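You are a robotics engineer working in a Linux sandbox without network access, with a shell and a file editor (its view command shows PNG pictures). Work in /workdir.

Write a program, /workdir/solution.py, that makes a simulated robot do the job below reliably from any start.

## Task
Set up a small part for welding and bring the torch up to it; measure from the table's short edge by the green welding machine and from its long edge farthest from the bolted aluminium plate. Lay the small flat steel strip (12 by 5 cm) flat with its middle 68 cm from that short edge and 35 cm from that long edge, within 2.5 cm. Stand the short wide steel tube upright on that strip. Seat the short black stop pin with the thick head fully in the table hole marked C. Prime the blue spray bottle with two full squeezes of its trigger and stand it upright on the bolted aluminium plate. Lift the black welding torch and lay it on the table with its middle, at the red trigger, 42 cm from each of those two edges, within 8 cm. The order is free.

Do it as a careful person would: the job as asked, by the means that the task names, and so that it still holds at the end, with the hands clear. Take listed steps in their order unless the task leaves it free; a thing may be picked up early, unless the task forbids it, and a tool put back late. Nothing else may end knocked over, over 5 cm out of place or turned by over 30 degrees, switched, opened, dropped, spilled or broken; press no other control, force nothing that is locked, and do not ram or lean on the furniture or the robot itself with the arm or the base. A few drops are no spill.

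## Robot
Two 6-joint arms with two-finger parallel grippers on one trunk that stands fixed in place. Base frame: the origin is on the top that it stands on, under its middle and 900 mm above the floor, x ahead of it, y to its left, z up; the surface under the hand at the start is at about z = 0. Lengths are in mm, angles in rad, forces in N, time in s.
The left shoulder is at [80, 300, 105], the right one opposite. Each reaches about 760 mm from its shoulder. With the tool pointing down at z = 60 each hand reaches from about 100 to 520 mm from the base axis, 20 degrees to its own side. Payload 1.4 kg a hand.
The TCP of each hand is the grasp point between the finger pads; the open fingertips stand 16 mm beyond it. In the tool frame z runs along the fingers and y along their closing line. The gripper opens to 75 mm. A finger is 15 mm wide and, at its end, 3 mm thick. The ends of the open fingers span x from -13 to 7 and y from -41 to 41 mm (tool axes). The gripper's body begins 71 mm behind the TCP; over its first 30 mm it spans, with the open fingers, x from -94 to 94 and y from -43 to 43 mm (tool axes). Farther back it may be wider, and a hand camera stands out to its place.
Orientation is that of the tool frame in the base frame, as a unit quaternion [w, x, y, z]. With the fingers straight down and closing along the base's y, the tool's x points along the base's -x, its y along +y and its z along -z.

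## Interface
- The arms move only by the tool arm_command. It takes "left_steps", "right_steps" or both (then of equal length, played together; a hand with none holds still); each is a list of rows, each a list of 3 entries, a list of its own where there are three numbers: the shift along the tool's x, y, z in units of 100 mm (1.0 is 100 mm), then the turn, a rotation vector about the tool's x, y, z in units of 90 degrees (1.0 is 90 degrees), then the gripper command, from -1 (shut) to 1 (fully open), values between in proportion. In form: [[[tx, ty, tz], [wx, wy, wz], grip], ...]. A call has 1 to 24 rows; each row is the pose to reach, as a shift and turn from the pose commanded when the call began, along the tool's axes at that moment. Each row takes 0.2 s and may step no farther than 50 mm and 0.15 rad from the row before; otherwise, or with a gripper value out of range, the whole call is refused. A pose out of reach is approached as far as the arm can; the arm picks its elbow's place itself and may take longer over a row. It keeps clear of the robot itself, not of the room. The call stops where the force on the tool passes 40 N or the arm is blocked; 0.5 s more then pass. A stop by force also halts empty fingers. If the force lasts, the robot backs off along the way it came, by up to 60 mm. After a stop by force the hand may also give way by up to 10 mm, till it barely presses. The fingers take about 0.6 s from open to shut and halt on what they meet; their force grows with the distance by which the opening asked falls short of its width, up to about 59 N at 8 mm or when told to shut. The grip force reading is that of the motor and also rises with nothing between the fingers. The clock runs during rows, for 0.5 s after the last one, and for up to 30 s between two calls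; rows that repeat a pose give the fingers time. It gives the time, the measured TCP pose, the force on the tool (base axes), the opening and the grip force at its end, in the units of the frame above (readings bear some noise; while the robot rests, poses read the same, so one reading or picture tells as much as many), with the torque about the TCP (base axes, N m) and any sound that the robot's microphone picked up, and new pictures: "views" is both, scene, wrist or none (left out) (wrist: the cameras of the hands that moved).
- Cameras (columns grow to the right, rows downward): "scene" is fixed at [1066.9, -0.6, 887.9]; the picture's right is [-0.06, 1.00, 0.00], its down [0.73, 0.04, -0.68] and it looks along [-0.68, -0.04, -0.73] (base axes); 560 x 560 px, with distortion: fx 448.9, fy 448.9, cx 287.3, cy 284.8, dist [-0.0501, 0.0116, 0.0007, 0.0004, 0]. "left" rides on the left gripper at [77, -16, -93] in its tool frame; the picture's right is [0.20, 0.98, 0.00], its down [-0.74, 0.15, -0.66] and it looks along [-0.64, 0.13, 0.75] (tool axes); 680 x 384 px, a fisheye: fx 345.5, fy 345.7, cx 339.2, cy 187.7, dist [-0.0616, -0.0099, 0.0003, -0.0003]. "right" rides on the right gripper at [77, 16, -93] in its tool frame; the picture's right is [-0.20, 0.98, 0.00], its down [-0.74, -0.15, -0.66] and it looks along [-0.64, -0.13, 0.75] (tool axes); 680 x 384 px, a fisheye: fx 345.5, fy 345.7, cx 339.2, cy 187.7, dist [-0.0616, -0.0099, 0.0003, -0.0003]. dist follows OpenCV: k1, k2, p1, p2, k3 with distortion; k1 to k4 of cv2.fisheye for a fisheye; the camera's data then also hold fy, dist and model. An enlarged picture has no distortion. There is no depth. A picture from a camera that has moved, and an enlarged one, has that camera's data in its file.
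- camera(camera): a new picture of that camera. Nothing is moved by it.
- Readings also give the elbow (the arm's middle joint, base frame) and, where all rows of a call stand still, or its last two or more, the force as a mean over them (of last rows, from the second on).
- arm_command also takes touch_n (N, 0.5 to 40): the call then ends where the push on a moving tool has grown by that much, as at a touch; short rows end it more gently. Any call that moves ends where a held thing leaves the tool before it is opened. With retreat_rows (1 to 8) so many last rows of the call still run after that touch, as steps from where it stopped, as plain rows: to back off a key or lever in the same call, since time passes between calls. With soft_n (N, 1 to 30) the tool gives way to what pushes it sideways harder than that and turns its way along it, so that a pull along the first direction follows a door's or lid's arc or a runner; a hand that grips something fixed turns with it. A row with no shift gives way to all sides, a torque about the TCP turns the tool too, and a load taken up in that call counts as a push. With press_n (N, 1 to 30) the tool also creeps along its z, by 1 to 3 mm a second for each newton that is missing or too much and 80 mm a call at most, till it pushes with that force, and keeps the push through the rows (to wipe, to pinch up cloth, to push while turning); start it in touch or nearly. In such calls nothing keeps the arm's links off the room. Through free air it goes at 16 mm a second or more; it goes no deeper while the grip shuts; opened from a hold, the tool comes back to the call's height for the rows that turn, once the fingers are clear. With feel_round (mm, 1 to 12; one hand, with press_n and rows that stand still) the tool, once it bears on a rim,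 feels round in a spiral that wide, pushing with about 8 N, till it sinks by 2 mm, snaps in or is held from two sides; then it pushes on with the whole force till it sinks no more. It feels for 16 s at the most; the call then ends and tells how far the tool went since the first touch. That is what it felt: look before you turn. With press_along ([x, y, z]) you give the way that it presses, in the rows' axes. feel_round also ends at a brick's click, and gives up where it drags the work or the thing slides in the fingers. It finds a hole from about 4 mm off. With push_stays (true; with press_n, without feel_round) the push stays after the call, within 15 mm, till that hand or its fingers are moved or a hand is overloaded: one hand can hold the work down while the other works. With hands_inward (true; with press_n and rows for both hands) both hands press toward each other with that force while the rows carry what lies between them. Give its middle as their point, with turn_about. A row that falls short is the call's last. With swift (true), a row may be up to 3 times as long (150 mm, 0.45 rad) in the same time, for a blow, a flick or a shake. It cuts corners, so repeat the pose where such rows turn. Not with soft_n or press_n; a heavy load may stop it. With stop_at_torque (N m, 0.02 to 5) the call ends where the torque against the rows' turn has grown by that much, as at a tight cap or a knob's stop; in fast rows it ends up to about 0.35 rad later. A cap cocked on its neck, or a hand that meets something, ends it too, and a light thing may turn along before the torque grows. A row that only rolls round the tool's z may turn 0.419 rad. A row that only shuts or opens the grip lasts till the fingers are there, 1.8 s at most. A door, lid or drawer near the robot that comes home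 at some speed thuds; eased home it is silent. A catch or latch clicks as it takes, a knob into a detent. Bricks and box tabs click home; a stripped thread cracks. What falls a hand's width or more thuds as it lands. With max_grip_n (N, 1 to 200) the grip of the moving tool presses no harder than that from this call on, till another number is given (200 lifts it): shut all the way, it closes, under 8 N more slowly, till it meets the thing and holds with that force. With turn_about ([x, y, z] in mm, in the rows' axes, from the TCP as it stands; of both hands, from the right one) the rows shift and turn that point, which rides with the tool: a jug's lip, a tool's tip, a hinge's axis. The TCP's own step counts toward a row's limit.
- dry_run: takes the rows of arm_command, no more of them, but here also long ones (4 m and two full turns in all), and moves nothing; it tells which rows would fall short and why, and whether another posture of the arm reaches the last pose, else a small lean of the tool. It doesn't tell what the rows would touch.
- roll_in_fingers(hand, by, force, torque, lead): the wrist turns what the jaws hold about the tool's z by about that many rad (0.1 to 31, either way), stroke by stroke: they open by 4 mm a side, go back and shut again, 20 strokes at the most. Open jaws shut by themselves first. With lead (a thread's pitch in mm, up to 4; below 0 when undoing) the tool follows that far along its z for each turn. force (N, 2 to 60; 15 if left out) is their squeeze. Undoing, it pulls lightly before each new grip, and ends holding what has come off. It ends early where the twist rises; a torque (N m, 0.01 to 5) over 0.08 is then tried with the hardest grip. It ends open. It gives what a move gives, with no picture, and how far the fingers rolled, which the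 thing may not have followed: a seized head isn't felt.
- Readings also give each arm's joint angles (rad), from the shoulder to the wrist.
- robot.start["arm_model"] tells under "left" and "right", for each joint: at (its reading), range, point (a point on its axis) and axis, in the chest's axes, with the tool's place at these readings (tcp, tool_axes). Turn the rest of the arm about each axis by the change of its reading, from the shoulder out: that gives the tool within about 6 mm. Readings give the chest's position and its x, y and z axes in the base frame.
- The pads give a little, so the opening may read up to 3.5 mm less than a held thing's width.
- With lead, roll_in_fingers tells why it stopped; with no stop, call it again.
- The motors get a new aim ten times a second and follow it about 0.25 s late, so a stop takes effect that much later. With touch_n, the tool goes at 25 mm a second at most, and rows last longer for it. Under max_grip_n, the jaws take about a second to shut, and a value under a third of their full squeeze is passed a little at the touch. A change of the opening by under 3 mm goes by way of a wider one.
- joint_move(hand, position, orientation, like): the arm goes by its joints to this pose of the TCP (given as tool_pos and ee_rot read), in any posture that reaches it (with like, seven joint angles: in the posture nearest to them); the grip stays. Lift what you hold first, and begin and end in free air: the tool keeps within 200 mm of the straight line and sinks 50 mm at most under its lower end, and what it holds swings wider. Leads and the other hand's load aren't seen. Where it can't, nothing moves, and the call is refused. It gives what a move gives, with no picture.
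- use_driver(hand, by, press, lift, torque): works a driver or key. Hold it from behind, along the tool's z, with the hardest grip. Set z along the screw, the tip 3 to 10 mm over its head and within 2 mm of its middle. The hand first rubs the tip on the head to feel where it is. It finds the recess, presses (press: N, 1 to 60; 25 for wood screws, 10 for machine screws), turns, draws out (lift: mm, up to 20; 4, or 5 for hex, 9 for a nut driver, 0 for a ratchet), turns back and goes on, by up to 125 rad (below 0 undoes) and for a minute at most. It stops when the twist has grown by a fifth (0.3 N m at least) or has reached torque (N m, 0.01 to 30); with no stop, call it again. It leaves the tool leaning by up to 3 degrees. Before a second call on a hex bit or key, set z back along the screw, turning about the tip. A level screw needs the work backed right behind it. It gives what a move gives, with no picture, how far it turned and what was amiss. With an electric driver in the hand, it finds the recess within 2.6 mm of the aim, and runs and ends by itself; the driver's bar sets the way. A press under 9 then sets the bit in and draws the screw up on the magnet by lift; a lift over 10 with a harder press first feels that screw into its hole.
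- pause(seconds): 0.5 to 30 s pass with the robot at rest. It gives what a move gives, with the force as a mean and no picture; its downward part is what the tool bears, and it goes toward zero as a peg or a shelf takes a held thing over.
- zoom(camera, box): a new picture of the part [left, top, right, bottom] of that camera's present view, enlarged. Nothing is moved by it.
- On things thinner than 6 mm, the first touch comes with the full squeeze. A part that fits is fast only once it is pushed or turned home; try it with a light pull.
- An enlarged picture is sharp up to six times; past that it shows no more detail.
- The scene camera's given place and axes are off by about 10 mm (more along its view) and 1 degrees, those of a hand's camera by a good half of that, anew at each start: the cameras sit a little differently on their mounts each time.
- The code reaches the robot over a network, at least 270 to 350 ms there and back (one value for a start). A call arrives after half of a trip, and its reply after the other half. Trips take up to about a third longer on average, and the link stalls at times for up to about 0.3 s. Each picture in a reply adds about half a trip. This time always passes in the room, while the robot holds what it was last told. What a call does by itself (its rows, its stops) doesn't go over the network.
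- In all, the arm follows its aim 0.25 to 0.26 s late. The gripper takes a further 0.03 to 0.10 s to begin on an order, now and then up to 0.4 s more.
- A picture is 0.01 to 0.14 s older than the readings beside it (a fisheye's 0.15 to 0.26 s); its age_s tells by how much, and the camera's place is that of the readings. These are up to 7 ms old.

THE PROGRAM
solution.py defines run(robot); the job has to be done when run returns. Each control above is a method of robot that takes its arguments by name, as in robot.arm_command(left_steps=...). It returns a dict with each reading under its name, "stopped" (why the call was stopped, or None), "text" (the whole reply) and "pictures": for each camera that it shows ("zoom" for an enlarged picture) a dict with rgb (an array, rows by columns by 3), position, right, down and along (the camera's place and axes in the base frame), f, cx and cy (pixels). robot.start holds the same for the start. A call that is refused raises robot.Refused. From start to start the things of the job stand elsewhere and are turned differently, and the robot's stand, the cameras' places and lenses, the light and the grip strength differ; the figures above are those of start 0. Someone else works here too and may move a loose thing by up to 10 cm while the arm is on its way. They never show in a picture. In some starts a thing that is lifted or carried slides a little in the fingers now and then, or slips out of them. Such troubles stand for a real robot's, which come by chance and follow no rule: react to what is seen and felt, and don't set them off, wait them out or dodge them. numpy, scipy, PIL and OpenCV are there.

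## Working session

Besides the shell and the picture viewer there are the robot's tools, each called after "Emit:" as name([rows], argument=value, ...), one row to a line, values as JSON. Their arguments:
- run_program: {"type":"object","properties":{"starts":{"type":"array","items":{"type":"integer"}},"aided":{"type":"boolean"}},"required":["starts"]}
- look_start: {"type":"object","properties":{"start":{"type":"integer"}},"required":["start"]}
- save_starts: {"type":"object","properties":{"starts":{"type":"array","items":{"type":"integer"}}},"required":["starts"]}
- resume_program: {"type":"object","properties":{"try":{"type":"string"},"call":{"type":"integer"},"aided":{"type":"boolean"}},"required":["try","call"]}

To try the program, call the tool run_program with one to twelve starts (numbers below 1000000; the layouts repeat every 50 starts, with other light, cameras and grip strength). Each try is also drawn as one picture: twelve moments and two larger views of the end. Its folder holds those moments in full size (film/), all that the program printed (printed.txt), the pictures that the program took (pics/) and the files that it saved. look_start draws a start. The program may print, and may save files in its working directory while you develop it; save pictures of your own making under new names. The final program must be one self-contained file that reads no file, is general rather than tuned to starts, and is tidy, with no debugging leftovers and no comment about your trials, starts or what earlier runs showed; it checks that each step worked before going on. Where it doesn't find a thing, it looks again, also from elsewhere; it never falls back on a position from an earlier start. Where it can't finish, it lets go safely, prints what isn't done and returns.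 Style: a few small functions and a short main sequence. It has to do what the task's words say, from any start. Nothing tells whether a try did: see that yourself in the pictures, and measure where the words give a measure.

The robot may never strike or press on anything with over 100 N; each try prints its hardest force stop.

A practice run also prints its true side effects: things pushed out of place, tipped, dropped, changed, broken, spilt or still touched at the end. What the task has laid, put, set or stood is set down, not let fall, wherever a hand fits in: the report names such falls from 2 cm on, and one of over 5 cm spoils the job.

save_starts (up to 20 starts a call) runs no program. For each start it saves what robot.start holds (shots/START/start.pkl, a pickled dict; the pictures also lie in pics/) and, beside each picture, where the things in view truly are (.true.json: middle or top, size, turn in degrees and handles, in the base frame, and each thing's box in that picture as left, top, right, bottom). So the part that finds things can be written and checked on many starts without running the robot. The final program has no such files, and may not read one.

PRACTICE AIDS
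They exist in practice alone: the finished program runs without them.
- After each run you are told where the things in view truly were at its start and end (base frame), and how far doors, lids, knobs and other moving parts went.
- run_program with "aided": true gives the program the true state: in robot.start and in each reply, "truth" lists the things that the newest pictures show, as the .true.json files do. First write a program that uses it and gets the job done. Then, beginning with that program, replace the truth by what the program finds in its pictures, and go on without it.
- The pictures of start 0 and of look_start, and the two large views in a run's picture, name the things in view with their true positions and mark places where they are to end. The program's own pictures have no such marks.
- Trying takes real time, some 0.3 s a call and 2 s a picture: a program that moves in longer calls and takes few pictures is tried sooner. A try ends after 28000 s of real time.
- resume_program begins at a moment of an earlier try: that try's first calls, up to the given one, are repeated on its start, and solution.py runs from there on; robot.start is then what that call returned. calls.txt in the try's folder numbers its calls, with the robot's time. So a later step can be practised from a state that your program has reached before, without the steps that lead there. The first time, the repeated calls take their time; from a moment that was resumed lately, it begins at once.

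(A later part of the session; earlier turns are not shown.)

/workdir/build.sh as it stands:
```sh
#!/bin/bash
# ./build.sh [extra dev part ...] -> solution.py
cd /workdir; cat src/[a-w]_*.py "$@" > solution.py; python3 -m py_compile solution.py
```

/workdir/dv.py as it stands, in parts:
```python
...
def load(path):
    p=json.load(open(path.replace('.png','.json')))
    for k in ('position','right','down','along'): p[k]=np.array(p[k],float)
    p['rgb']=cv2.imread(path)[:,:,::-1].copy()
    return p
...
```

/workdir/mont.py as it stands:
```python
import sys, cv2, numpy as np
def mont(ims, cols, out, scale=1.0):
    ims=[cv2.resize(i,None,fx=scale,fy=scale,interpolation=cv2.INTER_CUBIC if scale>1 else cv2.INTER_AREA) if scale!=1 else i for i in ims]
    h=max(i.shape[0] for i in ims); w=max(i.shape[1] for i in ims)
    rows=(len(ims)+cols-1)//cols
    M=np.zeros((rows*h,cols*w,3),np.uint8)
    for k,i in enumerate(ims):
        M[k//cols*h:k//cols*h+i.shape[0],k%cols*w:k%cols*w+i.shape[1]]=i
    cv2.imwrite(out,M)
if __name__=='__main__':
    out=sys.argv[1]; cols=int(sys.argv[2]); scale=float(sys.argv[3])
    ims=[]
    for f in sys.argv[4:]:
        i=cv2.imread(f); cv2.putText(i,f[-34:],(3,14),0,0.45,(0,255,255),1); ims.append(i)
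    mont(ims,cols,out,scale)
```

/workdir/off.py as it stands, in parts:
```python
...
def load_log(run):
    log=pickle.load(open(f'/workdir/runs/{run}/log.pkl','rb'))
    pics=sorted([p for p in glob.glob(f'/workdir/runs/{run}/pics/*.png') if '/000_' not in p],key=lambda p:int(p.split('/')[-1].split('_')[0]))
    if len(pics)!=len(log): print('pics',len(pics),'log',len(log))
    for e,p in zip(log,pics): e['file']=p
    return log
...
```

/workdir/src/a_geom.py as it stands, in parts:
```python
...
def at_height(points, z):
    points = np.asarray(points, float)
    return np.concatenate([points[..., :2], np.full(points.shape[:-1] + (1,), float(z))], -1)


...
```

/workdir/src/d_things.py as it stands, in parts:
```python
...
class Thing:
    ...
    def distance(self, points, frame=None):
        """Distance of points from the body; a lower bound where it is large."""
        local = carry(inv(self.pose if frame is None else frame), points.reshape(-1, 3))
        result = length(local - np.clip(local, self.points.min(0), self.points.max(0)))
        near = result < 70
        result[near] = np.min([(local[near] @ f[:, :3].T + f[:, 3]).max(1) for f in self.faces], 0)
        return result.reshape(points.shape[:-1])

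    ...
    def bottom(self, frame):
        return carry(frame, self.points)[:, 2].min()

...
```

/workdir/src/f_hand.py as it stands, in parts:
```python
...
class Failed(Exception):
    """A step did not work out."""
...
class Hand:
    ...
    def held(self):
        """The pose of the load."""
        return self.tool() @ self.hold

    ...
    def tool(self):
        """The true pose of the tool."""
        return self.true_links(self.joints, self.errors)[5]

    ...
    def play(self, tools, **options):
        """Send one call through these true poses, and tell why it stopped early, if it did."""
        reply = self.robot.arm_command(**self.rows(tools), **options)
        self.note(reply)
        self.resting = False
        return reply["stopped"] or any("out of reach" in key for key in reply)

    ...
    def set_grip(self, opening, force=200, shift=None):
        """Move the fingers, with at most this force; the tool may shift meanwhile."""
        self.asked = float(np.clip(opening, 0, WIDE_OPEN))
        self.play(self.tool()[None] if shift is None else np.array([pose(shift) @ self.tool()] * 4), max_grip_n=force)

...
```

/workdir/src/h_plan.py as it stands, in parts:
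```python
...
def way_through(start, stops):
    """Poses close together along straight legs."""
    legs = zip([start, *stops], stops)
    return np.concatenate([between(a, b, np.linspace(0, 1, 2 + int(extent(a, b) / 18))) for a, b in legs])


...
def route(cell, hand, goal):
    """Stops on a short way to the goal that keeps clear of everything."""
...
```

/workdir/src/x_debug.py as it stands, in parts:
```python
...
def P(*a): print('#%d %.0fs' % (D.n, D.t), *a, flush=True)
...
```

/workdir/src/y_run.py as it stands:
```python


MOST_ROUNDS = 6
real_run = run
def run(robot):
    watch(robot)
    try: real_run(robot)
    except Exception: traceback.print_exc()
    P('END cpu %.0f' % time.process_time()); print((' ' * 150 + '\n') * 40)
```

```bash
cd /workdir && cat > src/y_topple.py <<'EOF'


STEPS = STEPS[:1]
DROPPED = []
real_travel = travel
def travel(cell, hand, goal):
    if hand.load and hand.load.name == 'bottle' and not DROPPED:
        DROPPED.append(1)
        tools = way_through(hand.tool(), route(cell, hand, goal))
        feet = (tools @ hand.hold)[:, :3, 3]
        gaps = cell.things['plate'].distance(at_height(feet, 6)) + 1e3 * (np.arange(len(feet)) < 1)
        k = max(int(np.argmax(gaps < 12)), 1)
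        for a in range(0, k, 20): hand.play(tools[a:min(k, a + 20)])
        P('FORCED DROP', hand.load.bottom(hand.held()), feet[k])
        hand.asked = hand.opening + 10
        hand.play(tools[k:k + 2])
        hand.set_grip(0)
        raise Failed('dropped on purpose')
    return real_travel(cell, hand, goal)
EOF
./build.sh src/x_debug.py src/y_topple.py src/y_run.py && echo ok
```

```text
ok
```

Emit:
run_program(starts=[2,3,4,9,10,14], aided=true)

```text
start 2: the program ran to its end; ended at 1570 s after 293 calls; force stops 0; side effects: spatter spray tipped; spatter spray was dropped, not set down; anti-spatter spray was let fall 7 cm into its place; picture: runs/027_start2/film.png
truly, at the start (base frame, mm): welding torch middle [404.0, 38.0, 17.0], turned 118.0 degrees; welding table top [300.0, -60.0, 0.0], turned -90.0 degrees; short stop pin middle [230.0, -50.0, 32.0], turned -90.0 degrees; fixture hole marked C top [332.0, -237.0, -22.0], turned -90.0 degrees; steel coupon middle [277.0, -209.0, 3.0], turned 0.0 degrees; tube offcut middle [165.0, -225.0, 15.0], turned 91.0 degrees; anti-spatter spray middle [413.0, -242.0, 112.0], turned -178.0 degrees; anti-spatter spray trigger middle [444.0, -241.0, 180.0], turned to -0.0 degrees (shut 0.0, open 20.0); aluminium adapter plate top [596.0, -76.0, 13.0], turned -90.0 degrees; pliers handle middle [420.0, 372.0, 125.0], turned to 0.1 degrees (shut 0.0, open 24.0); welding pliers middle [390.0, 380.0, 107.0], turned -13.0 degrees; pendant power switch middle [262.0, -364.0, 64.0], turned to 12.0 degrees (shut -12.0, open 12.0); emergency stop button middle [262.0, -479.0, 79.0], slid to 0.0 (shut 0.0, open 5.0); low bench clamp pad middle [509.0, -449.0, 88.0], turned to -0.0 degrees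 (shut -25.0, open 35.0); steel tool stand middle [403.0, 391.0, 59.0], turned -58.0 degrees; voltage trim knob middle [222.0, -364.0, 71.0], turned to -0.0 degrees (shut -90.0, open 90.0)
truly, at the end (base frame, mm): welding torch middle [404.0, 38.0, 17.0], turned 118.0 degrees; welding table top [300.0, -60.0, 0.0], turned -90.0 degrees; short stop pin middle [230.0, -50.0, 32.0], turned -90.0 degrees; fixture hole marked C top [332.0, -237.0, -22.0], turned -90.0 degrees; steel coupon middle [276.0, -209.0, 3.0], turned 0.0 degrees; tube offcut middle [165.0, -225.0, 15.0], turned 91.0 degrees; anti-spatter spray middle [252.0, -258.0, 53.0], turned 67.0 degrees; anti-spatter spray trigger middle [183.0, -266.0, 80.0], turned to -0.0 degrees (shut 0.0, open 20.0); aluminium adapter plate top [596.0, -76.0, 13.0], turned -90.0 degrees; voltage trim knob middle [222.0, -364.0, 71.0], turned to -0.0 degrees (shut -90.0, open 90.0); pendant power switch middle [262.0, -364.0, 64.0], turned to 12.0 degrees (shut -12.0, open 12.0); arc enable button middle [182.0, -374.0, 61.0], slid to -0.0 (shut 0.0, open 2.0); clear button middle [183.0, -409.0, 63.0], slid to -0.0 (shut 0.0, open 2.0); control pendant middle [231.0, -425.0, 33.0], turned -88.0 degrees; gas test button middle [185.0, -444.0, 61.0], slid to -0.0 (shut 0.0, open 2.0); emergency stop button middle [262.0, -479.0, 79.0], slid to 0.0 (shut 0.0, open 5.0)
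truly, parts that move: anti-spatter spray trigger turns from 0 (shut) to 20 (open) degrees: -0 at the start, -0 to -0 on the way, -0 at the end; pliers handle turns from 0 (shut) to 24 (open) degrees: 0.1 at the start, 0.1 to 0.1 on the way, 0.1 at the end; pendant power switch turns from -12 (shut) to 12 (open) degrees: 12 at the start, 12 to 12 on the way, 12 at the end; emergency stop button slides from 0 (shut) to 5 (open) mm: 0 at the start, 0 to 0 on the way, 0 at the end; low bench clamp pad turns from -25 (shut) to 35 (open) degrees: -0 at the start, -0 to -0 on the way, -0 at the end; voltage trim knob turns from -90 (shut) to 90 (open) degrees: -0 at the start, -0 to -0 on the way, -0 at the end; jog direction switch turns from -12 (shut) to 12 (open) degrees: -12 at the start, -12 to -12 on the way, -12 at the end; arc enable button slides from 0 (shut) to 2 (open) mm: -0 at the start, -0 to -0 on the way, -0 at the end

start 3: the program ran to its end; ended at 1590 s after 286 calls; force stops 0; side effects: spatter spray tipped; spatter spray was dropped, not set down; picture: runs/027_start3/film.png
truly, at the start (base frame, mm): welding torch middle [404.0, 138.0, 17.0], turned 118.0 degrees; welding table top [300.0, 40.0, 0.0], turned -90.0 degrees; short stop pin middle [230.0, 50.0, 32.0], turned -90.0 degrees; fixture hole marked C top [332.0, -137.0, -22.0], turned -90.0 degrees; steel coupon middle [332.0, -118.0, 3.0], turned 0.0 degrees; tube offcut middle [261.0, -152.0, 15.0], turned -87.0 degrees; anti-spatter spray middle [414.0, -303.0, 112.0], turned -115.0 degrees; anti-spatter spray trigger middle [427.0, -276.0, 180.0], turned to -0.0 degrees (shut 0.0, open 20.0); aluminium adapter plate top [596.0, 24.0, 13.0], turned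 -90.0 degrees; pendant power switch middle [262.0, -264.0, 64.0], turned to 12.0 degrees (shut -12.0, open 12.0); voltage trim knob middle [222.0, -264.0, 71.0], turned to -0.0 degrees (shut -90.0, open 90.0); arc enable button middle [182.0, -274.0, 61.0], slid to -0.0 (shut 0.0, open 2.0); control pendant middle [231.0, -325.0, 33.0], turned -88.0 degrees; clear button middle [183.0, -309.0, 63.0], slid to -0.0 (shut 0.0, open 2.0); emergency stop button middle [262.0, -379.0, 79.0], slid to 0.0 (shut 0.0, open 5.0); gas test button middle [185.0, -344.0, 61.0], slid to -0.0 (shut 0.0, open 2.0)
truly, at the end (base frame, mm): welding torch middle [404.0, 138.0, 17.0], turned 118.0 degrees; welding table top [300.0, 40.0, 0.0], turned -90.0 degrees; short stop pin middle [230.0, 50.0, 32.0], turned -90.0 degrees; fixture hole marked C top [332.0, -137.0, -22.0], turned -90.0 degrees; steel coupon middle [332.0, -118.0, 3.0], turned 0.0 degrees; tube offcut middle [261.0, -152.0, 15.0], turned -87.0 degrees; anti-spatter spray middle [476.0, -291.0, 22.0], turned 154.0 degrees; anti-spatter spray trigger middle [473.0, -365.0, 16.0], turned to -0.0 degrees (shut 0.0, open 20.0); aluminium adapter plate top [596.0, 24.0, 13.0], turned -90.0 degrees; emergency stop button middle [261.0, -379.0, 79.0], slid to 0.0 (shut 0.0, open 5.0); voltage trim knob middle [224.0, -264.0, 71.0], turned to 0.0 degrees (shut -90.0, open 90.0); jog direction switch middle [226.0, -380.0, 64.0], turned to -12.0 degrees (shut -12.0, open 12.0); clear button middle [184.0, -308.0, 63.0], slid to -0.0 (shut 0.0, open 2.0); pendant power switch middle [264.0, -265.0, 64.0], turned to 12.0 degrees (shut -12.0, open 12.0); gas test button middle [185.0, -343.0, 61.0], slid to -0.0 (shut 0.0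, open 2.0); control pendant middle [231.0, -325.0, 33.0], turned -89.0 degrees
truly, parts that move: anti-spatter spray trigger turns from 0 (shut) to 20 (open) degrees: -0 at the start, -0 to -0 on the way, -0 at the end; pendant power switch turns from -12 (shut) to 12 (open) degrees: 12 at the start, 12 to 12 on the way, 12 at the end; voltage trim knob turns from -90 (shut) to 90 (open) degrees: -0 at the start, -0 to -0 on the way, 0 at the end; arc enable button slides from 0 (shut) to 2 (open) mm: -0 at the start, -0 to -0 on the way, -0 at the end; clear button slides from 0 (shut) to 2 (open) mm: -0 at the start, -0 to -0 on the way, -0 at the end; emergency stop button slides from 0 (shut) to 5 (open) mm: 0 at the start, 0 to 0 on the way, 0 at the end; gas test button slides from 0 (shut) to 2 (open) mm: -0 at the start, -0 to -0 on the way, -0 at the end; jog direction switch turns from -12 (shut) to 12 (open) degrees: -12 at the start, -12 to -12 on the way, -12 at the end

start 4: the program ran to its end; ended at 611 s after 333 calls; force stops 0; side effects: spatter spray tipped; spatter spray was dropped, not set down; anti-spatter spray was let fall 12 cm into its place; picture: runs/027_start4/film.png
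truly, at the start (base frame, mm): welding torch middle [404.0, 38.0, 17.0], turned 118.0 degrees; welding table top [300.0, -60.0, 0.0], turned -90.0 degrees; short stop pin middle [230.0, -50.0, 32.0], turned -90.0 degrees; fixture hole marked C top [332.0, -237.0, -22.0], turned -90.0 degrees; steel coupon middle [241.0, -218.0, 3.0], turned 0.0 degrees; tube offcut middle [180.0, -210.0, 15.0], turned -90.0 degrees; anti-spatter spray middle [385.0, -334.0, 112.0], turned 135.0 degrees; anti-spatter spray trigger middle [407.0, -356.0, 180.0], turned to -0.0 degrees (shut 0.0, open 20.0); aluminium adapter plate top [596.0, -76.0, 13.0], turned -90.0 degrees; pliers handle middle [420.0, 372.0, 125.0], turned to 0.1 degrees (shut 0.0, open 24.0); welding pliers middle [390.0, 380.0, 107.0], turned -13.0 degrees; torch nozzle middle [337.0, -103.0, 17.0], turned 118.0 degrees; steel tool stand middle [403.0, 391.0, 59.0], turned -58.0 degrees; pendant power switch middle [262.0, -364.0, 64.0], turned to 12.0 degrees (shut -12.0, open 12.0); torch trigger middle [414.0, 41.0, 17.0], turned to -0.0 degrees (shut 0.0, open 9.0); voltage trim knob middle [222.0, -364.0, 71.0], turned to -0.0 degrees (shut -90.0, open 90.0)
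truly, at the end (base frame, mm): welding torch middle [404.0, 38.0, 17.0], turned 118.0 degrees; welding table top [300.0, -60.0, 0.0], turned -90.0 degrees; short stop pin middle [230.0, -50.0, 32.0], turned -90.0 degrees; fixture hole marked C top [332.0, -237.0, -22.0], turned -90.0 degrees; steel coupon middle [240.0, -217.0, 3.0], turned 1.0 degrees; tube offcut middle [180.0, -210.0, 15.0], turned -90.0 degrees; anti-spatter spray middle [279.0, -289.0, 23.0], turned 95.0 degrees; anti-spatter spray trigger middle [215.0, -326.0, 18.0], turned to -0.0 degrees (shut 0.0, open 20.0); aluminium adapter plate top [596.0, -76.0, 13.0], turned -90.0 degrees; voltage trim knob middle [222.0, -364.0, 71.0], turned to -0.0 degrees (shut -90.0, open 90.0); pendant power switch middle [262.0, -364.0, 64.0], turned to 12.0 degrees (shut -12.0, open 12.0); arc enable button middle [182.0, -375.0, 61.0], slid to -0.0 (shut 0.0, open 2.0); clear button middle [183.0, -410.0, 63.0], slid to -0.0 (shut 0.0, open 2.0); control pendant middle [231.0, -425.0, 33.0], turned -88.0 degrees; gas test button middle [185.0, -445.0, 61.0], slid to -0.0 (shut 0.0, open 2.0); welding pliers middle [390.0, 380.0, 107.0], turned -13.0 degrees
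truly, parts that move: anti-spatter spray trigger turns from 0 (shut) to 20 (open) degrees: -0 at the start, -0 to -0 on the way, -0 at the end; pliers handle turns from 0 (shut) to 24 (open) degrees: 0.1 at the start, 0.1 to 0.1 on the way, 0.1 at the end; pendant power switch turns from -12 (shut) to 12 (open) degrees: 12 at the start, 12 to 12 on the way, 12 at the end; torch trigger turns from 0 (shut) to 9 (open) degrees: -0 at the start, -0 to -0 on the way, -0 at the end; voltage trim knob turns from -90 (shut) to 90 (open) degrees: -0 at the start, -0 to -0 on the way, -0 at the end; arc enable button slides from 0 (shut) to 2 (open) mm: -0 at the start, -0 to -0 on the way, -0 at the end; clear button slides from 0 (shut) to 2 (open) mm: -0 at the start, -0 to -0 on the way, -0 at the end; gas test button slides from 0 (shut) to 2 (open) mm: -0 at the start, -0 to -0 on the way, -0 at the end

start 9: the program ran to its end; ended at 1605 s after 298 calls; force stops 0; side effects: spatter spray tipped; spatter spray was dropped, not set down; anti-spatter spray was let fall 8 cm into its place; picture: runs/027_start9/film.png
truly, at the start (base frame, mm): welding torch middle [404.0, 88.0, 17.0], turned 118.0 degrees; welding table top [300.0, -10.0, 0.0], turned -90.0 degrees; short stop pin middle [230.0, 0.0, 32.0], turned -90.0 degrees; fixture hole marked C top [332.0, -187.0, -22.0], turned -90.0 degrees; steel coupon middle [343.0, -167.0, 3.0], turned 0.0 degrees; tube offcut middle [180.0, -115.0, 15.0], turned -88.0 degrees; anti-spatter spray middle [438.0, -273.0, 112.0], turned -140.0 degrees; anti-spatter spray trigger middle [462.0, -254.0, 180.0], turned to -0.0 degrees (shut 0.0, open 20.0); aluminium adapter plate top [596.0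, -26.0, 13.0], turned -90.0 degrees; pliers handle middle [420.0, 422.0, 125.0], turned to 0.1 degrees (shut 0.0, open 24.0); emergency stop button middle [262.0, -429.0, 79.0], slid to 0.0 (shut 0.0, open 5.0); welding pliers middle [390.0, 430.0, 107.0], turned -13.0 degrees; low bench clamp pad middle [509.0, -399.0, 88.0], turned to -0.0 degrees (shut -25.0, open 35.0); pendant power switch middle [262.0, -314.0, 64.0], turned to 12.0 degrees (shut -12.0, open 12.0); steel tool stand middle [403.0, 441.0, 59.0], turned -58.0 degrees; jog direction switch middle [227.0, -430.0, 64.0], turned to -12.0 degrees (shut -12.0, open 12.0)
truly, at the end (base frame, mm): welding torch middle [404.0, 88.0, 17.0], turned 118.0 degrees; welding table top [300.0, -10.0, 0.0], turned -90.0 degrees; short stop pin middle [230.0, 0.0, 32.0], turned -90.0 degrees; fixture hole marked C top [332.0, -187.0, -22.0], turned -90.0 degrees; steel coupon middle [343.0, -167.0, 3.0], turned 0.0 degrees; tube offcut middle [180.0, -115.0, 15.0], turned -88.0 degrees; anti-spatter spray middle [497.0, -355.0, 25.0], turned 162.0 degrees; anti-spatter spray trigger middle [504.0, -428.0, 17.0], turned to -0.0 degrees (shut 0.0, open 20.0); aluminium adapter plate top [596.0, -26.0, 13.0], turned -90.0 degrees; voltage trim knob middle [222.0, -314.0, 71.0], turned to -0.0 degrees (shut -90.0, open 90.0); pendant power switch middle [262.0, -314.0, 64.0], turned to 12.0 degrees (shut -12.0, open 12.0); arc enable button middle [182.0, -324.0, 61.0], slid to -0.0 (shut 0.0, open 2.0); clear button middle [183.0, -359.0, 63.0], slid to -0.0 (shut 0.0, open 2.0); gas test button middle [185.0, -394.0, 61.0], slid to -0.0 (shut 0.0, open 2.0); control pendant middle [231.0, -375.0, 33.0], turned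 -88.0 degrees; emergency stop button middle [262.0, -429.0, 79.0], slid to 0.0 (shut 0.0, open 5.0)
truly, parts that move: anti-spatter spray trigger turns from 0 (shut) to 20 (open) degrees: -0 at the start, -0 to -0 on the way, -0 at the end; pliers handle turns from 0 (shut) to 24 (open) degrees: 0.1 at the start, 0.1 to 0.1 on the way, 0.1 at the end; emergency stop button slides from 0 (shut) to 5 (open) mm: 0 at the start, 0 to 0 on the way, 0 at the end; low bench clamp pad turns from -25 (shut) to 35 (open) degrees: -0 at the start, -25 to -0 on the way, -25 at the end; pendant power switch turns from -12 (shut) to 12 (open) degrees: 12 at the start, 12 to 12 on the way, 12 at the end; jog direction switch turns from -12 (shut) to 12 (open) degrees: -12 at the start, -12 to -12 on the way, -12 at the end; voltage trim knob turns from -90 (shut) to 90 (open) degrees: -0 at the start, -0 to -0 on the way, -0 at the end; arc enable button slides from 0 (shut) to 2 (open) mm: -0 at the start, -0 to -0 on the way, -0 at the end

start 10: the program ran to its end; ended at 385 s after 127 calls; force stops 0; side effects: none; picture: runs/027_start10/film.png
truly, at the start (base frame, mm): welding torch middle [404.0, 138.0, 17.0], turned 118.0 degrees; welding table top [300.0, 40.0, 0.0], turned -90.0 degrees; short stop pin middle [230.0, 50.0, 32.0], turned -90.0 degrees; fixture hole marked C top [332.0, -137.0, -22.0], turned -90.0 degrees; steel coupon middle [292.0, -107.0, 3.0], turned 0.0 degrees; tube offcut middle [196.0, -111.0, 15.0], turned -3.0 degrees; anti-spatter spray middle [452.0, -203.0, 112.0], turned 109.0 degrees; anti-spatter spray trigger middle [462.0, -232.0, 180.0], turned to -0.0 degrees (shut 0.0, open 20.0); aluminium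 adapter plate top [596.0, 24.0, 13.0], turned -90.0 degrees; pendant power switch middle [262.0, -264.0, 64.0], turned to 12.0 degrees (shut -12.0, open 12.0); emergency stop button middle [262.0, -379.0, 79.0], slid to 0.0 (shut 0.0, open 5.0); voltage trim knob middle [222.0, -264.0, 71.0], turned to -0.0 degrees (shut -90.0, open 90.0); control pendant middle [231.0, -325.0, 33.0], turned -88.0 degrees; jog direction switch middle [227.0, -380.0, 64.0], turned to -12.0 degrees (shut -12.0, open 12.0); clear button middle [183.0, -309.0, 63.0], slid to -0.0 (shut 0.0, open 2.0); arc enable button middle [182.0, -274.0, 61.0], slid to -0.0 (shut 0.0, open 2.0)
truly, at the end (base frame, mm): welding torch middle [404.0, 138.0, 17.0], turned 118.0 degrees; welding table top [300.0, 40.0, 0.0], turned -90.0 degrees; short stop pin middle [230.0, 50.0, 32.0], turned -90.0 degrees; fixture hole marked C top [332.0, -137.0, -22.0], turned -90.0 degrees; steel coupon middle [292.0, -107.0, 3.0], turned 0.0 degrees; tube offcut middle [196.0, -111.0, 15.0], turned -3.0 degrees; anti-spatter spray middle [590.0, -3.0, 125.0], turned 135.0 degrees; anti-spatter spray trigger middle [611.0, -24.0, 193.0], turned to -0.0 degrees (shut 0.0, open 20.0); aluminium adapter plate top [596.0, 24.0, 13.0], turned -90.0 degrees; emergency stop button middle [262.0, -379.0, 79.0], slid to 0.0 (shut 0.0, open 5.0); jog direction switch middle [227.0, -380.0, 64.0], turned to -12.0 degrees (shut -12.0, open 12.0); gas test button middle [185.0, -344.0, 61.0], slid to -0.0 (shut 0.0, open 2.0); clear button middle [183.0, -309.0, 63.0], slid to -0.0 (shut 0.0, open 2.0); voltage trim knob middle [222.0, -264.0, 71.0], turned to -0.0 degrees (shut -90.0, open 90.0); pendant power switch middle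 [262.0, -264.0, 64.0], turned to 12.0 degrees (shut -12.0, open 12.0); wire jog button middle [186.0, -379.0, 61.0], slid to -0.0 (shut 0.0, open 2.0)
truly, parts that move: anti-spatter spray trigger turns from 0 (shut) to 20 (open) degrees: -0 at the start, -0 to -0 on the way, -0 at the end; pendant power switch turns from -12 (shut) to 12 (open) degrees: 12 at the start, 12 to 12 on the way, 12 at the end; emergency stop button slides from 0 (shut) to 5 (open) mm: 0 at the start, 0 to 0 on the way, 0 at the end; voltage trim knob turns from -90 (shut) to 90 (open) degrees: -0 at the start, -0 to -0 on the way, -0 at the end; jog direction switch turns from -12 (shut) to 12 (open) degrees: -12 at the start, -12 to -12 on the way, -12 at the end; clear button slides from 0 (shut) to 2 (open) mm: -0 at the start, -0 to -0 on the way, -0 at the end; arc enable button slides from 0 (shut) to 2 (open) mm: -0 at the start, -0 to -0 on the way, -0 at the end; gas test button slides from 0 (shut) to 2 (open) mm: -0 at the start, -0 to -0 on the way, -0 at the end

start 14: the program ran to its end; ended at 1622 s after 289 calls; force stops 0; side effects: spatter spray tipped; spatter spray was dropped, not set down; picture: runs/027_start14/film.png
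truly, at the start (base frame, mm): welding torch middle [404.0, 88.0, 17.0], turned 118.0 degrees; welding table top [300.0, -10.0, 0.0], turned -90.0 degrees; short stop pin middle [230.0, 0.0, 32.0], turned -90.0 degrees; fixture hole marked C top [332.0, -187.0, -22.0], turned -90.0 degrees; steel coupon middle [319.0, -167.0, 3.0], turned 0.0 degrees; tube offcut middle [180.0, -160.0, 15.0], turned -90.0 degrees; anti-spatter spray middle [412.0, -295.0, 112.0], turned -168.0 degrees; anti-spatter spray trigger middle [442.0, -289.0, 180.0], turned to -0.0 degrees (shut 0.0, open 20.0); aluminium adapter plate top [596.0, -26.0, 13.0], turned -90.0 degrees; pliers handle middle [420.0, 422.0, 125.0], turned to 0.1 degrees (shut 0.0, open 24.0); emergency stop button middle [262.0, -429.0, 79.0], slid to 0.0 (shut 0.0, open 5.0); welding pliers middle [390.0, 430.0, 107.0], turned -13.0 degrees; low bench clamp pad middle [509.0, -399.0, 88.0], turned to -0.0 degrees (shut -25.0, open 35.0); pendant power switch middle [262.0, -314.0, 64.0], turned to 12.0 degrees (shut -12.0, open 12.0); jog direction switch middle [227.0, -430.0, 64.0], turned to -12.0 degrees (shut -12.0, open 12.0); steel tool stand middle [403.0, 441.0, 59.0], turned -58.0 degrees
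truly, at the end (base frame, mm): welding torch middle [404.0, 88.0, 17.0], turned 118.0 degrees; welding table top [300.0, -10.0, 0.0], turned -90.0 degrees; short stop pin middle [230.0, 0.0, 32.0], turned -90.0 degrees; fixture hole marked C top [332.0, -187.0, -22.0], turned -90.0 degrees; steel coupon middle [319.0, -167.0, 3.0], turned 0.0 degrees; tube offcut middle [180.0, -160.0, 15.0], turned -90.0 degrees; anti-spatter spray middle [473.0, -343.0, 26.0], turned 167.0 degrees; anti-spatter spray trigger middle [488.0, -416.0, 20.0], turned to -0.0 degrees (shut 0.0, open 20.0); aluminium adapter plate top [596.0, -26.0, 13.0], turned -90.0 degrees; voltage trim knob middle [222.0, -314.0, 71.0], turned to -0.0 degrees (shut -90.0, open 90.0); pendant power switch middle [262.0, -314.0, 64.0], turned to 12.0 degrees (shut -12.0, open 12.0); clear button middle [183.0, -359.0, 63.0], slid to -0.0 (shut 0.0, open 2.0); arc enable button middle [182.0, -324.0, 61.0], slid to -0.0 (shut 0.0, open 2.0); gas test button middle [185.0, -394.0, 61.0], slid to -0.0 (shut 0.0, open 2.0); control pendant middle [231.0, -375.0, 33.0], turned -88.0 degrees; emergency stop button middle [262.0, -429.0, 79.0], slid to 0.0 (shut 0.0, open 5.0)
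truly, parts that move: anti-spatter spray trigger turns from 0 (shut) to 20 (open) degrees: -0 at the start, -0 to -0 on the way, -0 at the end; pliers handle turns from 0 (shut) to 24 (open) degrees: 0.1 at the start, 0.1 to 0.1 on the way, 0.1 at the end; emergency stop button slides from 0 (shut) to 5 (open) mm: 0 at the start, 0 to 0 on the way, 0 at the end; low bench clamp pad turns from -25 (shut) to 35 (open) degrees: -0 at the start, -0 to -0 on the way, -0 at the end; pendant power switch turns from -12 (shut) to 12 (open) degrees: 12 at the start, 12 to 12 on the way, 12 at the end; jog direction switch turns from -12 (shut) to 12 (open) degrees: -12 at the start, -12 to -12 on the way, -12 at the end; voltage trim knob turns from -90 (shut) to 90 (open) degrees: -0 at the start, -0 to -0 on the way, -0 at the end; clear button slides from 0 (shut) to 2 (open) mm: -0 at the start, -0 to -0 on the way, -0 at the end
```

```bash
cd /workdir && for s in 4 2; do echo == $s; grep -v '^ *$' runs/027_start$s/printed.txt | grep -v "pendant\|route via\|survey\|torch\| pin \|strip\|tube\|green" | sed -n '/FORCED/,$p' | cut -c1-170 | head -60; done; grep -h FORCED runs/027*/printed.txt
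```

```text
== 4
#56 192s FORCED DROP 49.30647130037441 [ 470.1 -236.4   53.6]
Looking again: dropped on purpose
#66 198s ['look_over'] bottle found 0.49 [-2.1 14.7  3.3] yaw -177.1 tilt 93 LYING searched
#72 236s ['look_over'] bottle found 0.61 [-0.5  0.3  3.3] yaw -0.6 tilt 93 LYING searched
#82 298s ['look_over'] bottle found 0.59 [0.7 0.  3.3] yaw -0.2 tilt 93 LYING 
#82 298s grip bottle NONE
#82 298s grip bottle NONE
   #102 dry: left hand would fall short: row 3, 4 (row 3: the arm would meet the robot's body; short by 3.0 mm and 0.0 rad; no clear posture re
   #103 dry: left hand would fall short: row 4 (row 4: the arm would meet the robot's body; short by 25.0 mm and 0.0 rad; no clear posture reac
   #104 dry: left hand would fall short: row 4 (row 4: the arm would meet the robot's body; short by 19.0 mm and 0.0 rad; no clear posture reac
#120 298s grip bottle NONE
Looking again: no hand can move the bottle from where it is
#125 298s ['look_over'] bottle found 0.59 [-0.4  0.6  3.3] yaw -0.3 tilt 93 LYING 
#135 370s ['look_over'] bottle found 0.58 [0.3 0.1 3.3] yaw -0.0 tilt 93 LYING 
#135 370s grip bottle NONE
#135 370s grip bottle NONE
   #155 dry: left hand would fall short: row 3, 4 (row 3: the arm would meet the robot's body; short by 6.0 mm and 0.0 rad; no clear posture re
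   #156 dry: left hand would fall short: row 4 (row 4: the arm would meet the robot's body; short by 28.0 mm and 0.0 rad; no clear posture reac
   #157 dry: left hand would fall short: row 4 (row 4: the arm would meet the robot's body; short by 21.0 mm and 0.0 rad; no clear posture reac
#173 370s grip bottle NONE
Looking again: no hand can move the bottle from where it is
#178 370s ['look_over'] bottle found 0.59 [-0.3  0.4  3.3] yaw -0.5 tilt 93 LYING 
#188 444s ['look_over'] bottle found 0.57 [0.7 0.2 3.3] yaw -0.3 tilt 93 LYING 
#188 444s grip bottle NONE
#188 444s grip bottle NONE
   #208 dry: left hand would fall short: row 4 (row 4: the arm would meet the robot's body; short by 41.0 mm and 0.0 rad; no clear posture reac
   #209 dry: left hand would fall short: row 4 (row 4: the arm would meet the robot's body; short by 21.0 mm and 0.0 rad; no clear posture reac
   #210 dry: left hand would fall short: row 4 (row 4: the arm would meet the robot's body; short by 18.0 mm and 0.0 rad; no clear posture reac
#226 444s grip bottle NONE
Looking again: no hand can move the bottle from where it is
#231 444s ['look_over'] bottle found 0.61 [-0.5  0.6  3.3] yaw 0.1 tilt 93 LYING 
#242 514s ['look_over'] bottle found 0.58 [0.2 0.  3.3] yaw -0.0 tilt 93 LYING 
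#242 514s grip bottle NONE
#242 514s grip bottle NONE
   #262 dry: left hand would fall short: row 3, 4 (row 3: the arm would meet the robot's body; short by 3.0 mm and 0.0 rad; no clear posture re
   #263 dry: left hand would fall short: row 4 (row 4: the arm would meet the robot's body; short by 28.0 mm and 0.0 rad; no clear posture reac
   #264 dry: left hand would fall short: row 4 (row 4: the arm would meet the robot's body; short by 22.0 mm and 0.0 rad; no clear posture reac
#280 514s grip bottle NONE
Looking again: no hand can move the bottle from where it is
#285 514s ['look_over'] bottle found 0.61 [-0.6  0.6  3.3] yaw -0.8 tilt 93 LYING 
#295 578s ['look_over'] bottle found 0.58 [0.1 0.5 3.3] yaw -0.5 tilt 93 LYING 
#295 578s grip bottle NONE
#295 578s grip bottle NONE
   #315 dry: left hand would fall short: row 3, 4 (row 3: the arm would meet the robot's body; short by 5.0 mm and 0.0 rad; no clear posture re
   #316 dry: left hand would fall short: row 4 (row 4: the arm would meet the robot's body; short by 27.0 mm and 0.0 rad; no clear posture reac
   #317 dry: left hand would fall short: row 4 (row 4: the arm would meet the robot's body; short by 22.0 mm and 0.0 rad; no clear posture reac
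#333 578s grip bottle NONE
Looking again: no hand can move the bottle from where it is
NOT done: stand the bottle on the plate
#333 578s END cpu 398
== 2
#51 178s FORCED DROP 33.880068171856124 [ 469.7 -219.9   37.6]
Looking again: dropped on purpose
#61 184s ['look_over'] bottle LOST 0.15 [240.9  69.7  72.5] yaw 120.6 tilt 93 searched
#68 223s ['look_over'] bottle LOST 0.14 [240.9  69.7  72.5] yaw 120.6 tilt 93 searched
#78 284s ['look_over'] bottle LOST 0.11 [240.9  69.7  72.5] yaw 120.6 tilt 93 searched
#83 284s ['look_over'] bottle LOST  searched
#93 376s ['look_over'] bottle LOST  searched
#98 376s ['look_over'] bottle LOST  searched
#108 468s ['look_over'] bottle LOST  searched
Looking again: the bottle or its place is not to be seen
#113 468s ['look_over'] bottle LOST  searched
#123 558s ['look_over'] bottle LOST  searched
#128 558s ['look_over'] bottle LOST  searched
#140 650s ['look_over'] bottle LOST  searched
#145 650s ['look_over'] bottle LOST  searched
#155 738s ['look_over'] bottle LOST  searched
Looking again: the bottle or its place is not to be seen
#160 738s ['look_over'] bottle LOST  searched
#170 828s ['look_over'] bottle LOST  searched
#175 828s ['look_over'] bottle LOST  searched
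#185 924s ['look_over'] bottle LOST  searched
#190 924s ['look_over'] bottle LOST  searched
#200 1014s ['look_over'] bottle LOST  searched
Looking again: the bottle or its place is not to be seen
#205 1014s ['look_over'] bottle LOST  searched
#215 1104s ['look_over'] bottle LOST  searched
#220 1104s ['look_over'] bottle LOST  searched
#230 1194s ['look_over'] bottle LOST  searched
#235 1194s ['look_over'] bottle LOST  searched
#245 1285s ['look_over'] bottle LOST  searched
Looking again: the bottle or its place is not to be seen
#250 1285s ['look_over'] bottle LOST  searched
#260 1378s ['look_over'] bottle LOST  searched
#265 1378s ['look_over'] bottle LOST  searched
#277 1473s ['look_over'] bottle LOST  searched
#282 1473s ['look_over'] bottle LOST  searched
#293 1570s ['look_over'] bottle LOST  searched
Looking again: the bottle or its place is not to be seen
NOT done: stand the bottle on the plate
#293 1570s END cpu 2272
#51 176s FORCED DROP 22.439478635120118 [ 495.5 -140.5   31.7]
#51 177s FORCED DROP 47.775473266337016 [ 507.4 -132.9   48.4]
#51 178s FORCED DROP 33.880068171856124 [ 469.7 -219.9   37.6]
#48 168s FORCED DROP 56.292773803067405 [ 530.  -132.2   57.4]
#56 192s FORCED DROP 49.30647130037441 [ 470.1 -236.4   53.6]
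#55 174s FORCED DROP 48.05442969618211 [ 468.  -188.1   50.5]
```

View /workdir/runs/027_start4/film.png

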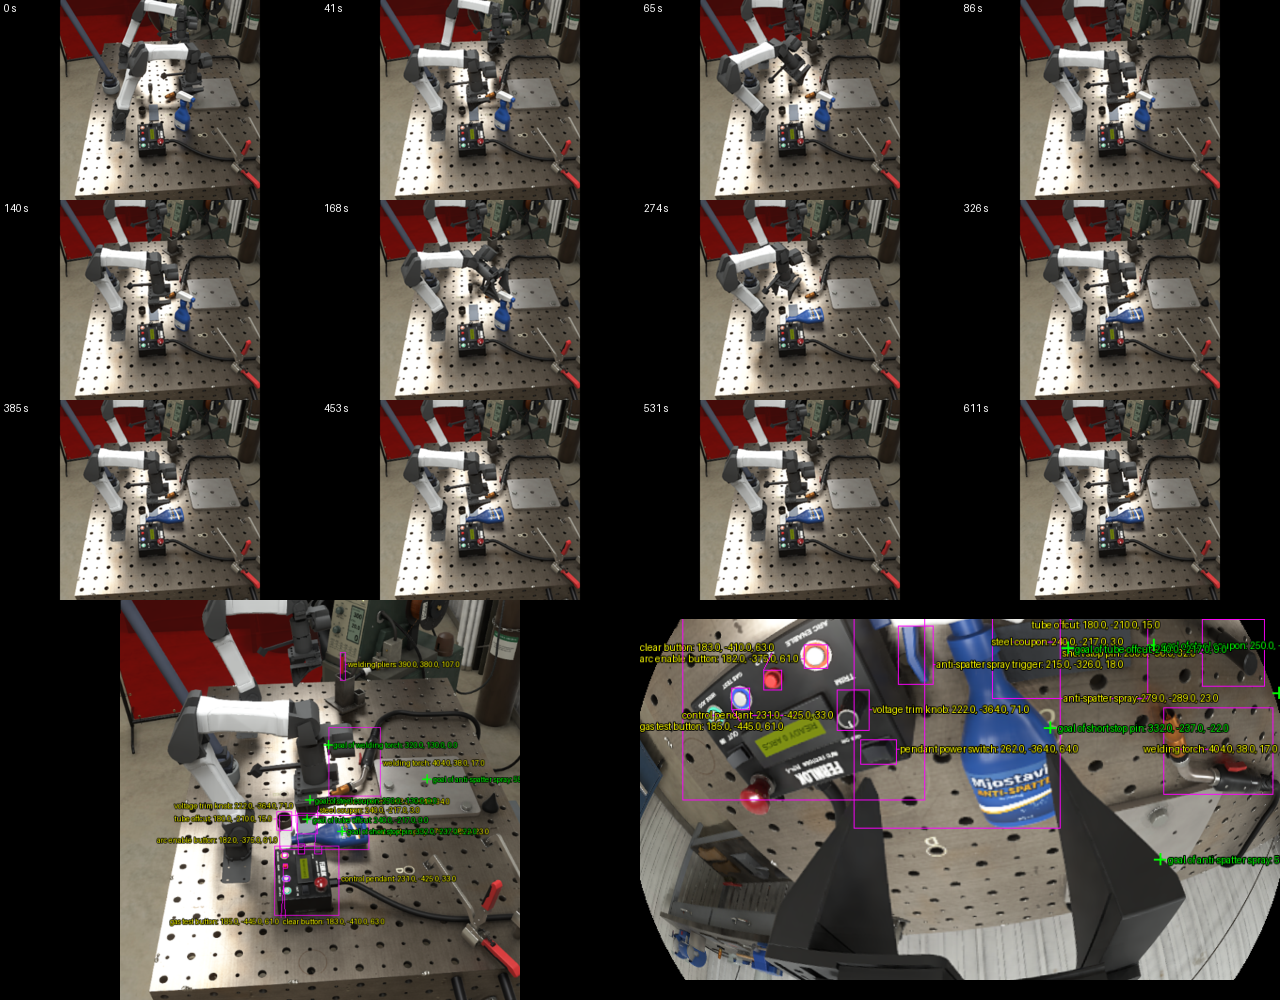

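```bash
cd /workdir && for r in runs/019_* runs/020_* runs/021_* runs/022_* runs/025_* runs/026_*; do grep -v '^ *$' $r/printed.txt | grep -v "route via\|look_over\|survey" | grep -B3 -A1 "left the tool\|slipped out" | grep -q FORCED && tag="(has forced)" || tag=""; n=$(grep -c "left the tool\|slipped out" $r/printed.txt); if [ $n -gt 0 ]; then echo "== $r $tag"; grep -v '^ *$' $r/printed.txt | grep -v "route via\|look_over\|survey" | grep -B2 "left the tool\|slipped out" | cut -c1-130; fi; done | head -120
```

```text
== runs/019_start0 
#229 562s held torch 34.3 0.55 [-2.4 -1.2 -1.8] yaw -0.6 tilt 95 est tilt 6.8 tcp [ 7.9  0.3 19. ]
#234 577s pressed 5 [357.9 228.1   3.7] [14.4, -1.8, -5.3]
   #236 stop: stopped in row 3 (left hand): the held thing left the tool; the comman []
== runs/020_start6 
#111 312s shut 49.6
#114 314s held strip 49.6 0.79 [-0.6 -0.6 -0.2] yaw 0.1 tilt 0 est tilt 0.2 tcp [-0.4  0.1 16.5]
   #115 stop: stopped in row 4 (right hand): the held thing left the tool; the comma []
== runs/020_start7 
#118 328s ['locate'] strip found 0.84 [ 0.3 -0.3 -0. ] yaw -0.0 tilt 0 
#121 335s shut 49.9
   #122 stop: stopped in row 5 (right hand): the held thing left the tool; the comma []
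Looking again: the strip slipped out
--
#237 602s ['locate'] pin found 0.79 [-0.3  0.4  0. ] yaw 0.0 tilt 0 
#238 606s shut 24.2
Looking again: the pin slipped out
== runs/022_start13 
#87 296s ['take_bearing'] bottle found 0.77 [0.6 0.3 0.5] yaw 1.2 tilt 0 
#87 296s took bearing True [ 0.5 -2.3  1. ]
   #95 stop: stopped in row 2 (left hand): the held thing left the tool; the comman []
--
#104 318s ['take_bearing'] bottle found 0.72 [ 5.3 -0.1 -0.5] yaw 2.0 tilt 2 
#104 318s took bearing True [ 2.3 -0.  -2. ]
   #107 stop: stopped in row 2 (left hand): the held thing left the tool; the comman []
   #108 stop: stopped in row 2 (left hand): the held thing left the tool; the comman []
   #108 heard click
   #109 stop: stopped in row 2 (left hand): the held thing left the tool; the comman []
== runs/022_start16 
#77 252s ['take_bearing'] bottle found 0.73 [0.4 0.7 0.5] yaw -1.5 tilt 0 
#77 252s took bearing True [ 0.  -1.1  1.1]
   #83 stop: stopped in row 2 (left hand): the held thing left the tool; the comman []
--
#93 273s ['take_bearing'] bottle found 0.73 [ 7.4  0.6 -1.5] yaw 2.1 tilt 3 
#93 273s took bearing True [ 0.7  0.7 -8.8]
   #99 stop: stopped in row 2 (left hand): the held thing left the tool; the comman []
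== runs/022_start23 
#97 305s ['take_bearing'] bottle found 0.80 [0.2 0.1 0.5] yaw -0.8 tilt 0 
#97 305s took bearing True [2.  0.3 1. ]
   #102 stop: stopped in row 2 (right hand): the held thing left the tool; the comma []
--
#112 325s ['take_bearing'] bottle found 0.70 [-1.4  4.5 -1.5] yaw 0.6 tilt 3 
#112 325s took bearing True [-5.9  5.7 -6.5]
   #116 stop: stopped in row 2 (right hand): the held thing left the tool; the comma []
== runs/022_start25 
#80 261s ['take_bearing'] bottle found 0.77 [0.9 0.3 0.5] yaw -0.4 tilt 0 
#80 261s took bearing True [-1.  -4.1 -0.2]
   #84 stop: stopped in row 2 (left hand): the held thing left the tool; the comman []
   #84 heard click
   #85 stop: stopped in row 2 (left hand): the held thing left the tool; the comman []
== runs/025_start15 
#47 187s shut 23.9
#50 189s held bottle 23.8 0.73 [ 0.4 -0.1 -0.7] yaw -0.2 tilt 2 est tilt 2.7 tcp [ -5.9   0.  208.8]
   #51 stop: stopped in row 10 (right hand): the held thing left the tool; the comm []
== runs/025_start75 
#116 312s ['locate'] strip found 0.86 [0.2 0.2 0. ] yaw -0.2 tilt 0 
#117 317s shut 49.8
   #118 stop: stopped in row 5 (right hand): the held thing left the tool; the comma []
Looking again: the strip slipped out
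== runs/026_start20 
#44 208s ['locate'] bottle found 0.73 [2.  0.3 0.5] yaw 0.4 tilt 0 
#46 214s shut 23.9
Looking again: the bottle slipped out
--
#154 463s shut 49.6
#157 465s held strip 49.6 0.85 [-0.6 -0.2  0.2] yaw 0.3 tilt 0 est tilt 0.5 tcp [ 0.3 -0.  16.4]
   #158 stop: stopped in row 11 (right hand): the held thing left the tool; the comm []
== runs/026_start24 
#177 411s shut 23.9
#180 413s held pin 25.5 0.57 [-2.3  1.8 11.7] yaw 0.0 tilt 0 est tilt 5.1 tcp [-1.6  3.2 76.7]
   #181 stop: stopped in row 1 (right hand): the held thing left the tool; the comma []
```

```bash
cd /workdir && for s in 3 9 14 10; do echo == $s; grep -v '^ *$' runs/027_start$s/printed.txt | grep -v "pendant\|route via\|survey\|torch\| pin \|strip\|tube\|green" | sed -n '/FORCED/,$p' | cut -c1-150 | head -9; done; cat t_show.py
```

```text
== 3
#48 168s FORCED DROP 56.292773803067405 [ 530.  -132.2   57.4]
Looking again: dropped on purpose
#58 175s ['look_over'] bottle found 0.54 [3.9 0.2 4.3] yaw 3.4 tilt 95 LYING searched
#64 213s ['look_over'] bottle found 0.41 [3.8 0.2 4.3] yaw 3.4 tilt 95 LYING searched
#74 278s ['look_over'] bottle LOST 0.32 [3.8 0.2 4.3] yaw 3.4 tilt 95 LYING searched
#79 278s ['look_over'] bottle LOST  searched
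#89 372s ['look_over'] bottle LOST  searched
#94 372s ['look_over'] bottle LOST  searched
#104 468s ['look_over'] bottle LOST  searched
== 9
#55 174s FORCED DROP 48.05442969618211 [ 468.  -188.1   50.5]
Looking again: dropped on purpose
#65 180s ['look_over'] bottle found 0.49 [ 2.2 -3.7  1.3] yaw -0.7 tilt 91 LYING searched
#71 219s ['look_over'] bottle LOST 0.36 [ 2.2 -3.7  1.3] yaw -0.7 tilt 91 LYING searched
#82 284s ['look_over'] bottle LOST 0.33 [ 2.2 -3.7  1.3] yaw -0.7 tilt 91 LYING searched
#87 284s ['look_over'] bottle LOST  searched
#97 382s ['look_over'] bottle LOST  searched
#102 382s ['look_over'] bottle LOST  searched
#112 479s ['look_over'] bottle LOST  searched
== 14
#51 177s FORCED DROP 47.775473266337016 [ 507.4 -132.9   48.4]
Looking again: dropped on purpose
#61 184s ['look_over'] bottle found 0.50 [-1.7 -4.7  0.3] yaw -1.0 tilt 90 LYING searched
#67 222s ['look_over'] bottle LOST 0.39 [-1.7 -4.7  0.3] yaw -1.0 tilt 90 LYING searched
#77 285s ['look_over'] bottle LOST 0.30 [-1.7 -4.7  0.3] yaw -1.0 tilt 90 LYING searched
#82 285s ['look_over'] bottle LOST  searched
#92 381s ['look_over'] bottle LOST  searched
#97 381s ['look_over'] bottle LOST  searched
#108 477s ['look_over'] bottle LOST  searched
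== 10
#51 176s FORCED DROP 22.439478635120118 [ 495.5 -140.5   31.7]
Looking again: dropped on purpose
#61 183s ['look_over'] bottle found 0.63 [0.  0.3 0.5] yaw -1.1 tilt 0 searched
#67 220s ['look_over'] bottle found 0.67 [-0.5  0.8  0.5] yaw -0.5 tilt 0 
#77 256s ['look_over'] bottle found 0.64 [0.1 0.2 0.5] yaw -1.0 tilt 0 
#79 256s grip bottle left w 23 o 75 heading -44 lean 1.35 margin 20 end [573.    7.2  13. ] -45 worth 18
#81 276s bearing True
#84 284s ['take_bearing'] bottle found 0.68 [-0.6  0.8  0.5] yaw -0.1 tilt 0 
#84 284s took bearing False [0. 0. 0.]
"""t_show.py RUN THING calls... : the views at these calls with truth (green) and the next logged estimate (red)"""
from off import *
run,name=sys.argv[1:3]; calls=[int(a) for a in sys.argv[3:]]
log=load_log(run); T=make_things()[name]; ims=[]
for i,e in enumerate(log):
    if e['call'] in calls:
        v=view_of(e); im=canvas(v); F=true_pose(name); draw(im,v,T,F)
        j=i+1+(e['hand'] is not None); E=log[min(j,len(log)-1)]['things'][name]
        if E is not None: draw(im,v,T,E,1,(0,0,255))
        im=label(im,'%d true %.2f est %.2f'%(e['call'],support(T,F,[v]),support(T,E,[v]) if E is not None else 0))
        ims.append(cv2.resize(im,None,fx=500/im.shape[0],fy=500/im.shape[0],interpolation=cv2.INTER_AREA))
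rows=[np.hstack(ims[i:i+2]) for i in range(0,len(ims),2)]; W=max(r.shape[1] for r in rows)
cv2.imwrite('viz/a.png',np.vstack([np.pad(r,((0,0),(0,W-r.shape[1]),(0,0))) for r in rows]))
```

```bash
cd /workdir && python3 - <<'EOF'
from off import *
log=load_log('027_start14')
print([(e['call'],e['hand']) for e in log if 55<e['call']<78])
EOF
OMP_NUM_THREADS=1 python3 t_show.py 027_start14 bottle 57 60 61 63 66 69 71 74
```

```text
[(57, None), (58, None), (59, None), (60, 'right'), (61, 'left'), (63, None), (64, None), (65, None), (66, 'right'), (67, 'left'), (69, 'right'), (71, 'right'), (74, 'left'), (76, 'left')]
```

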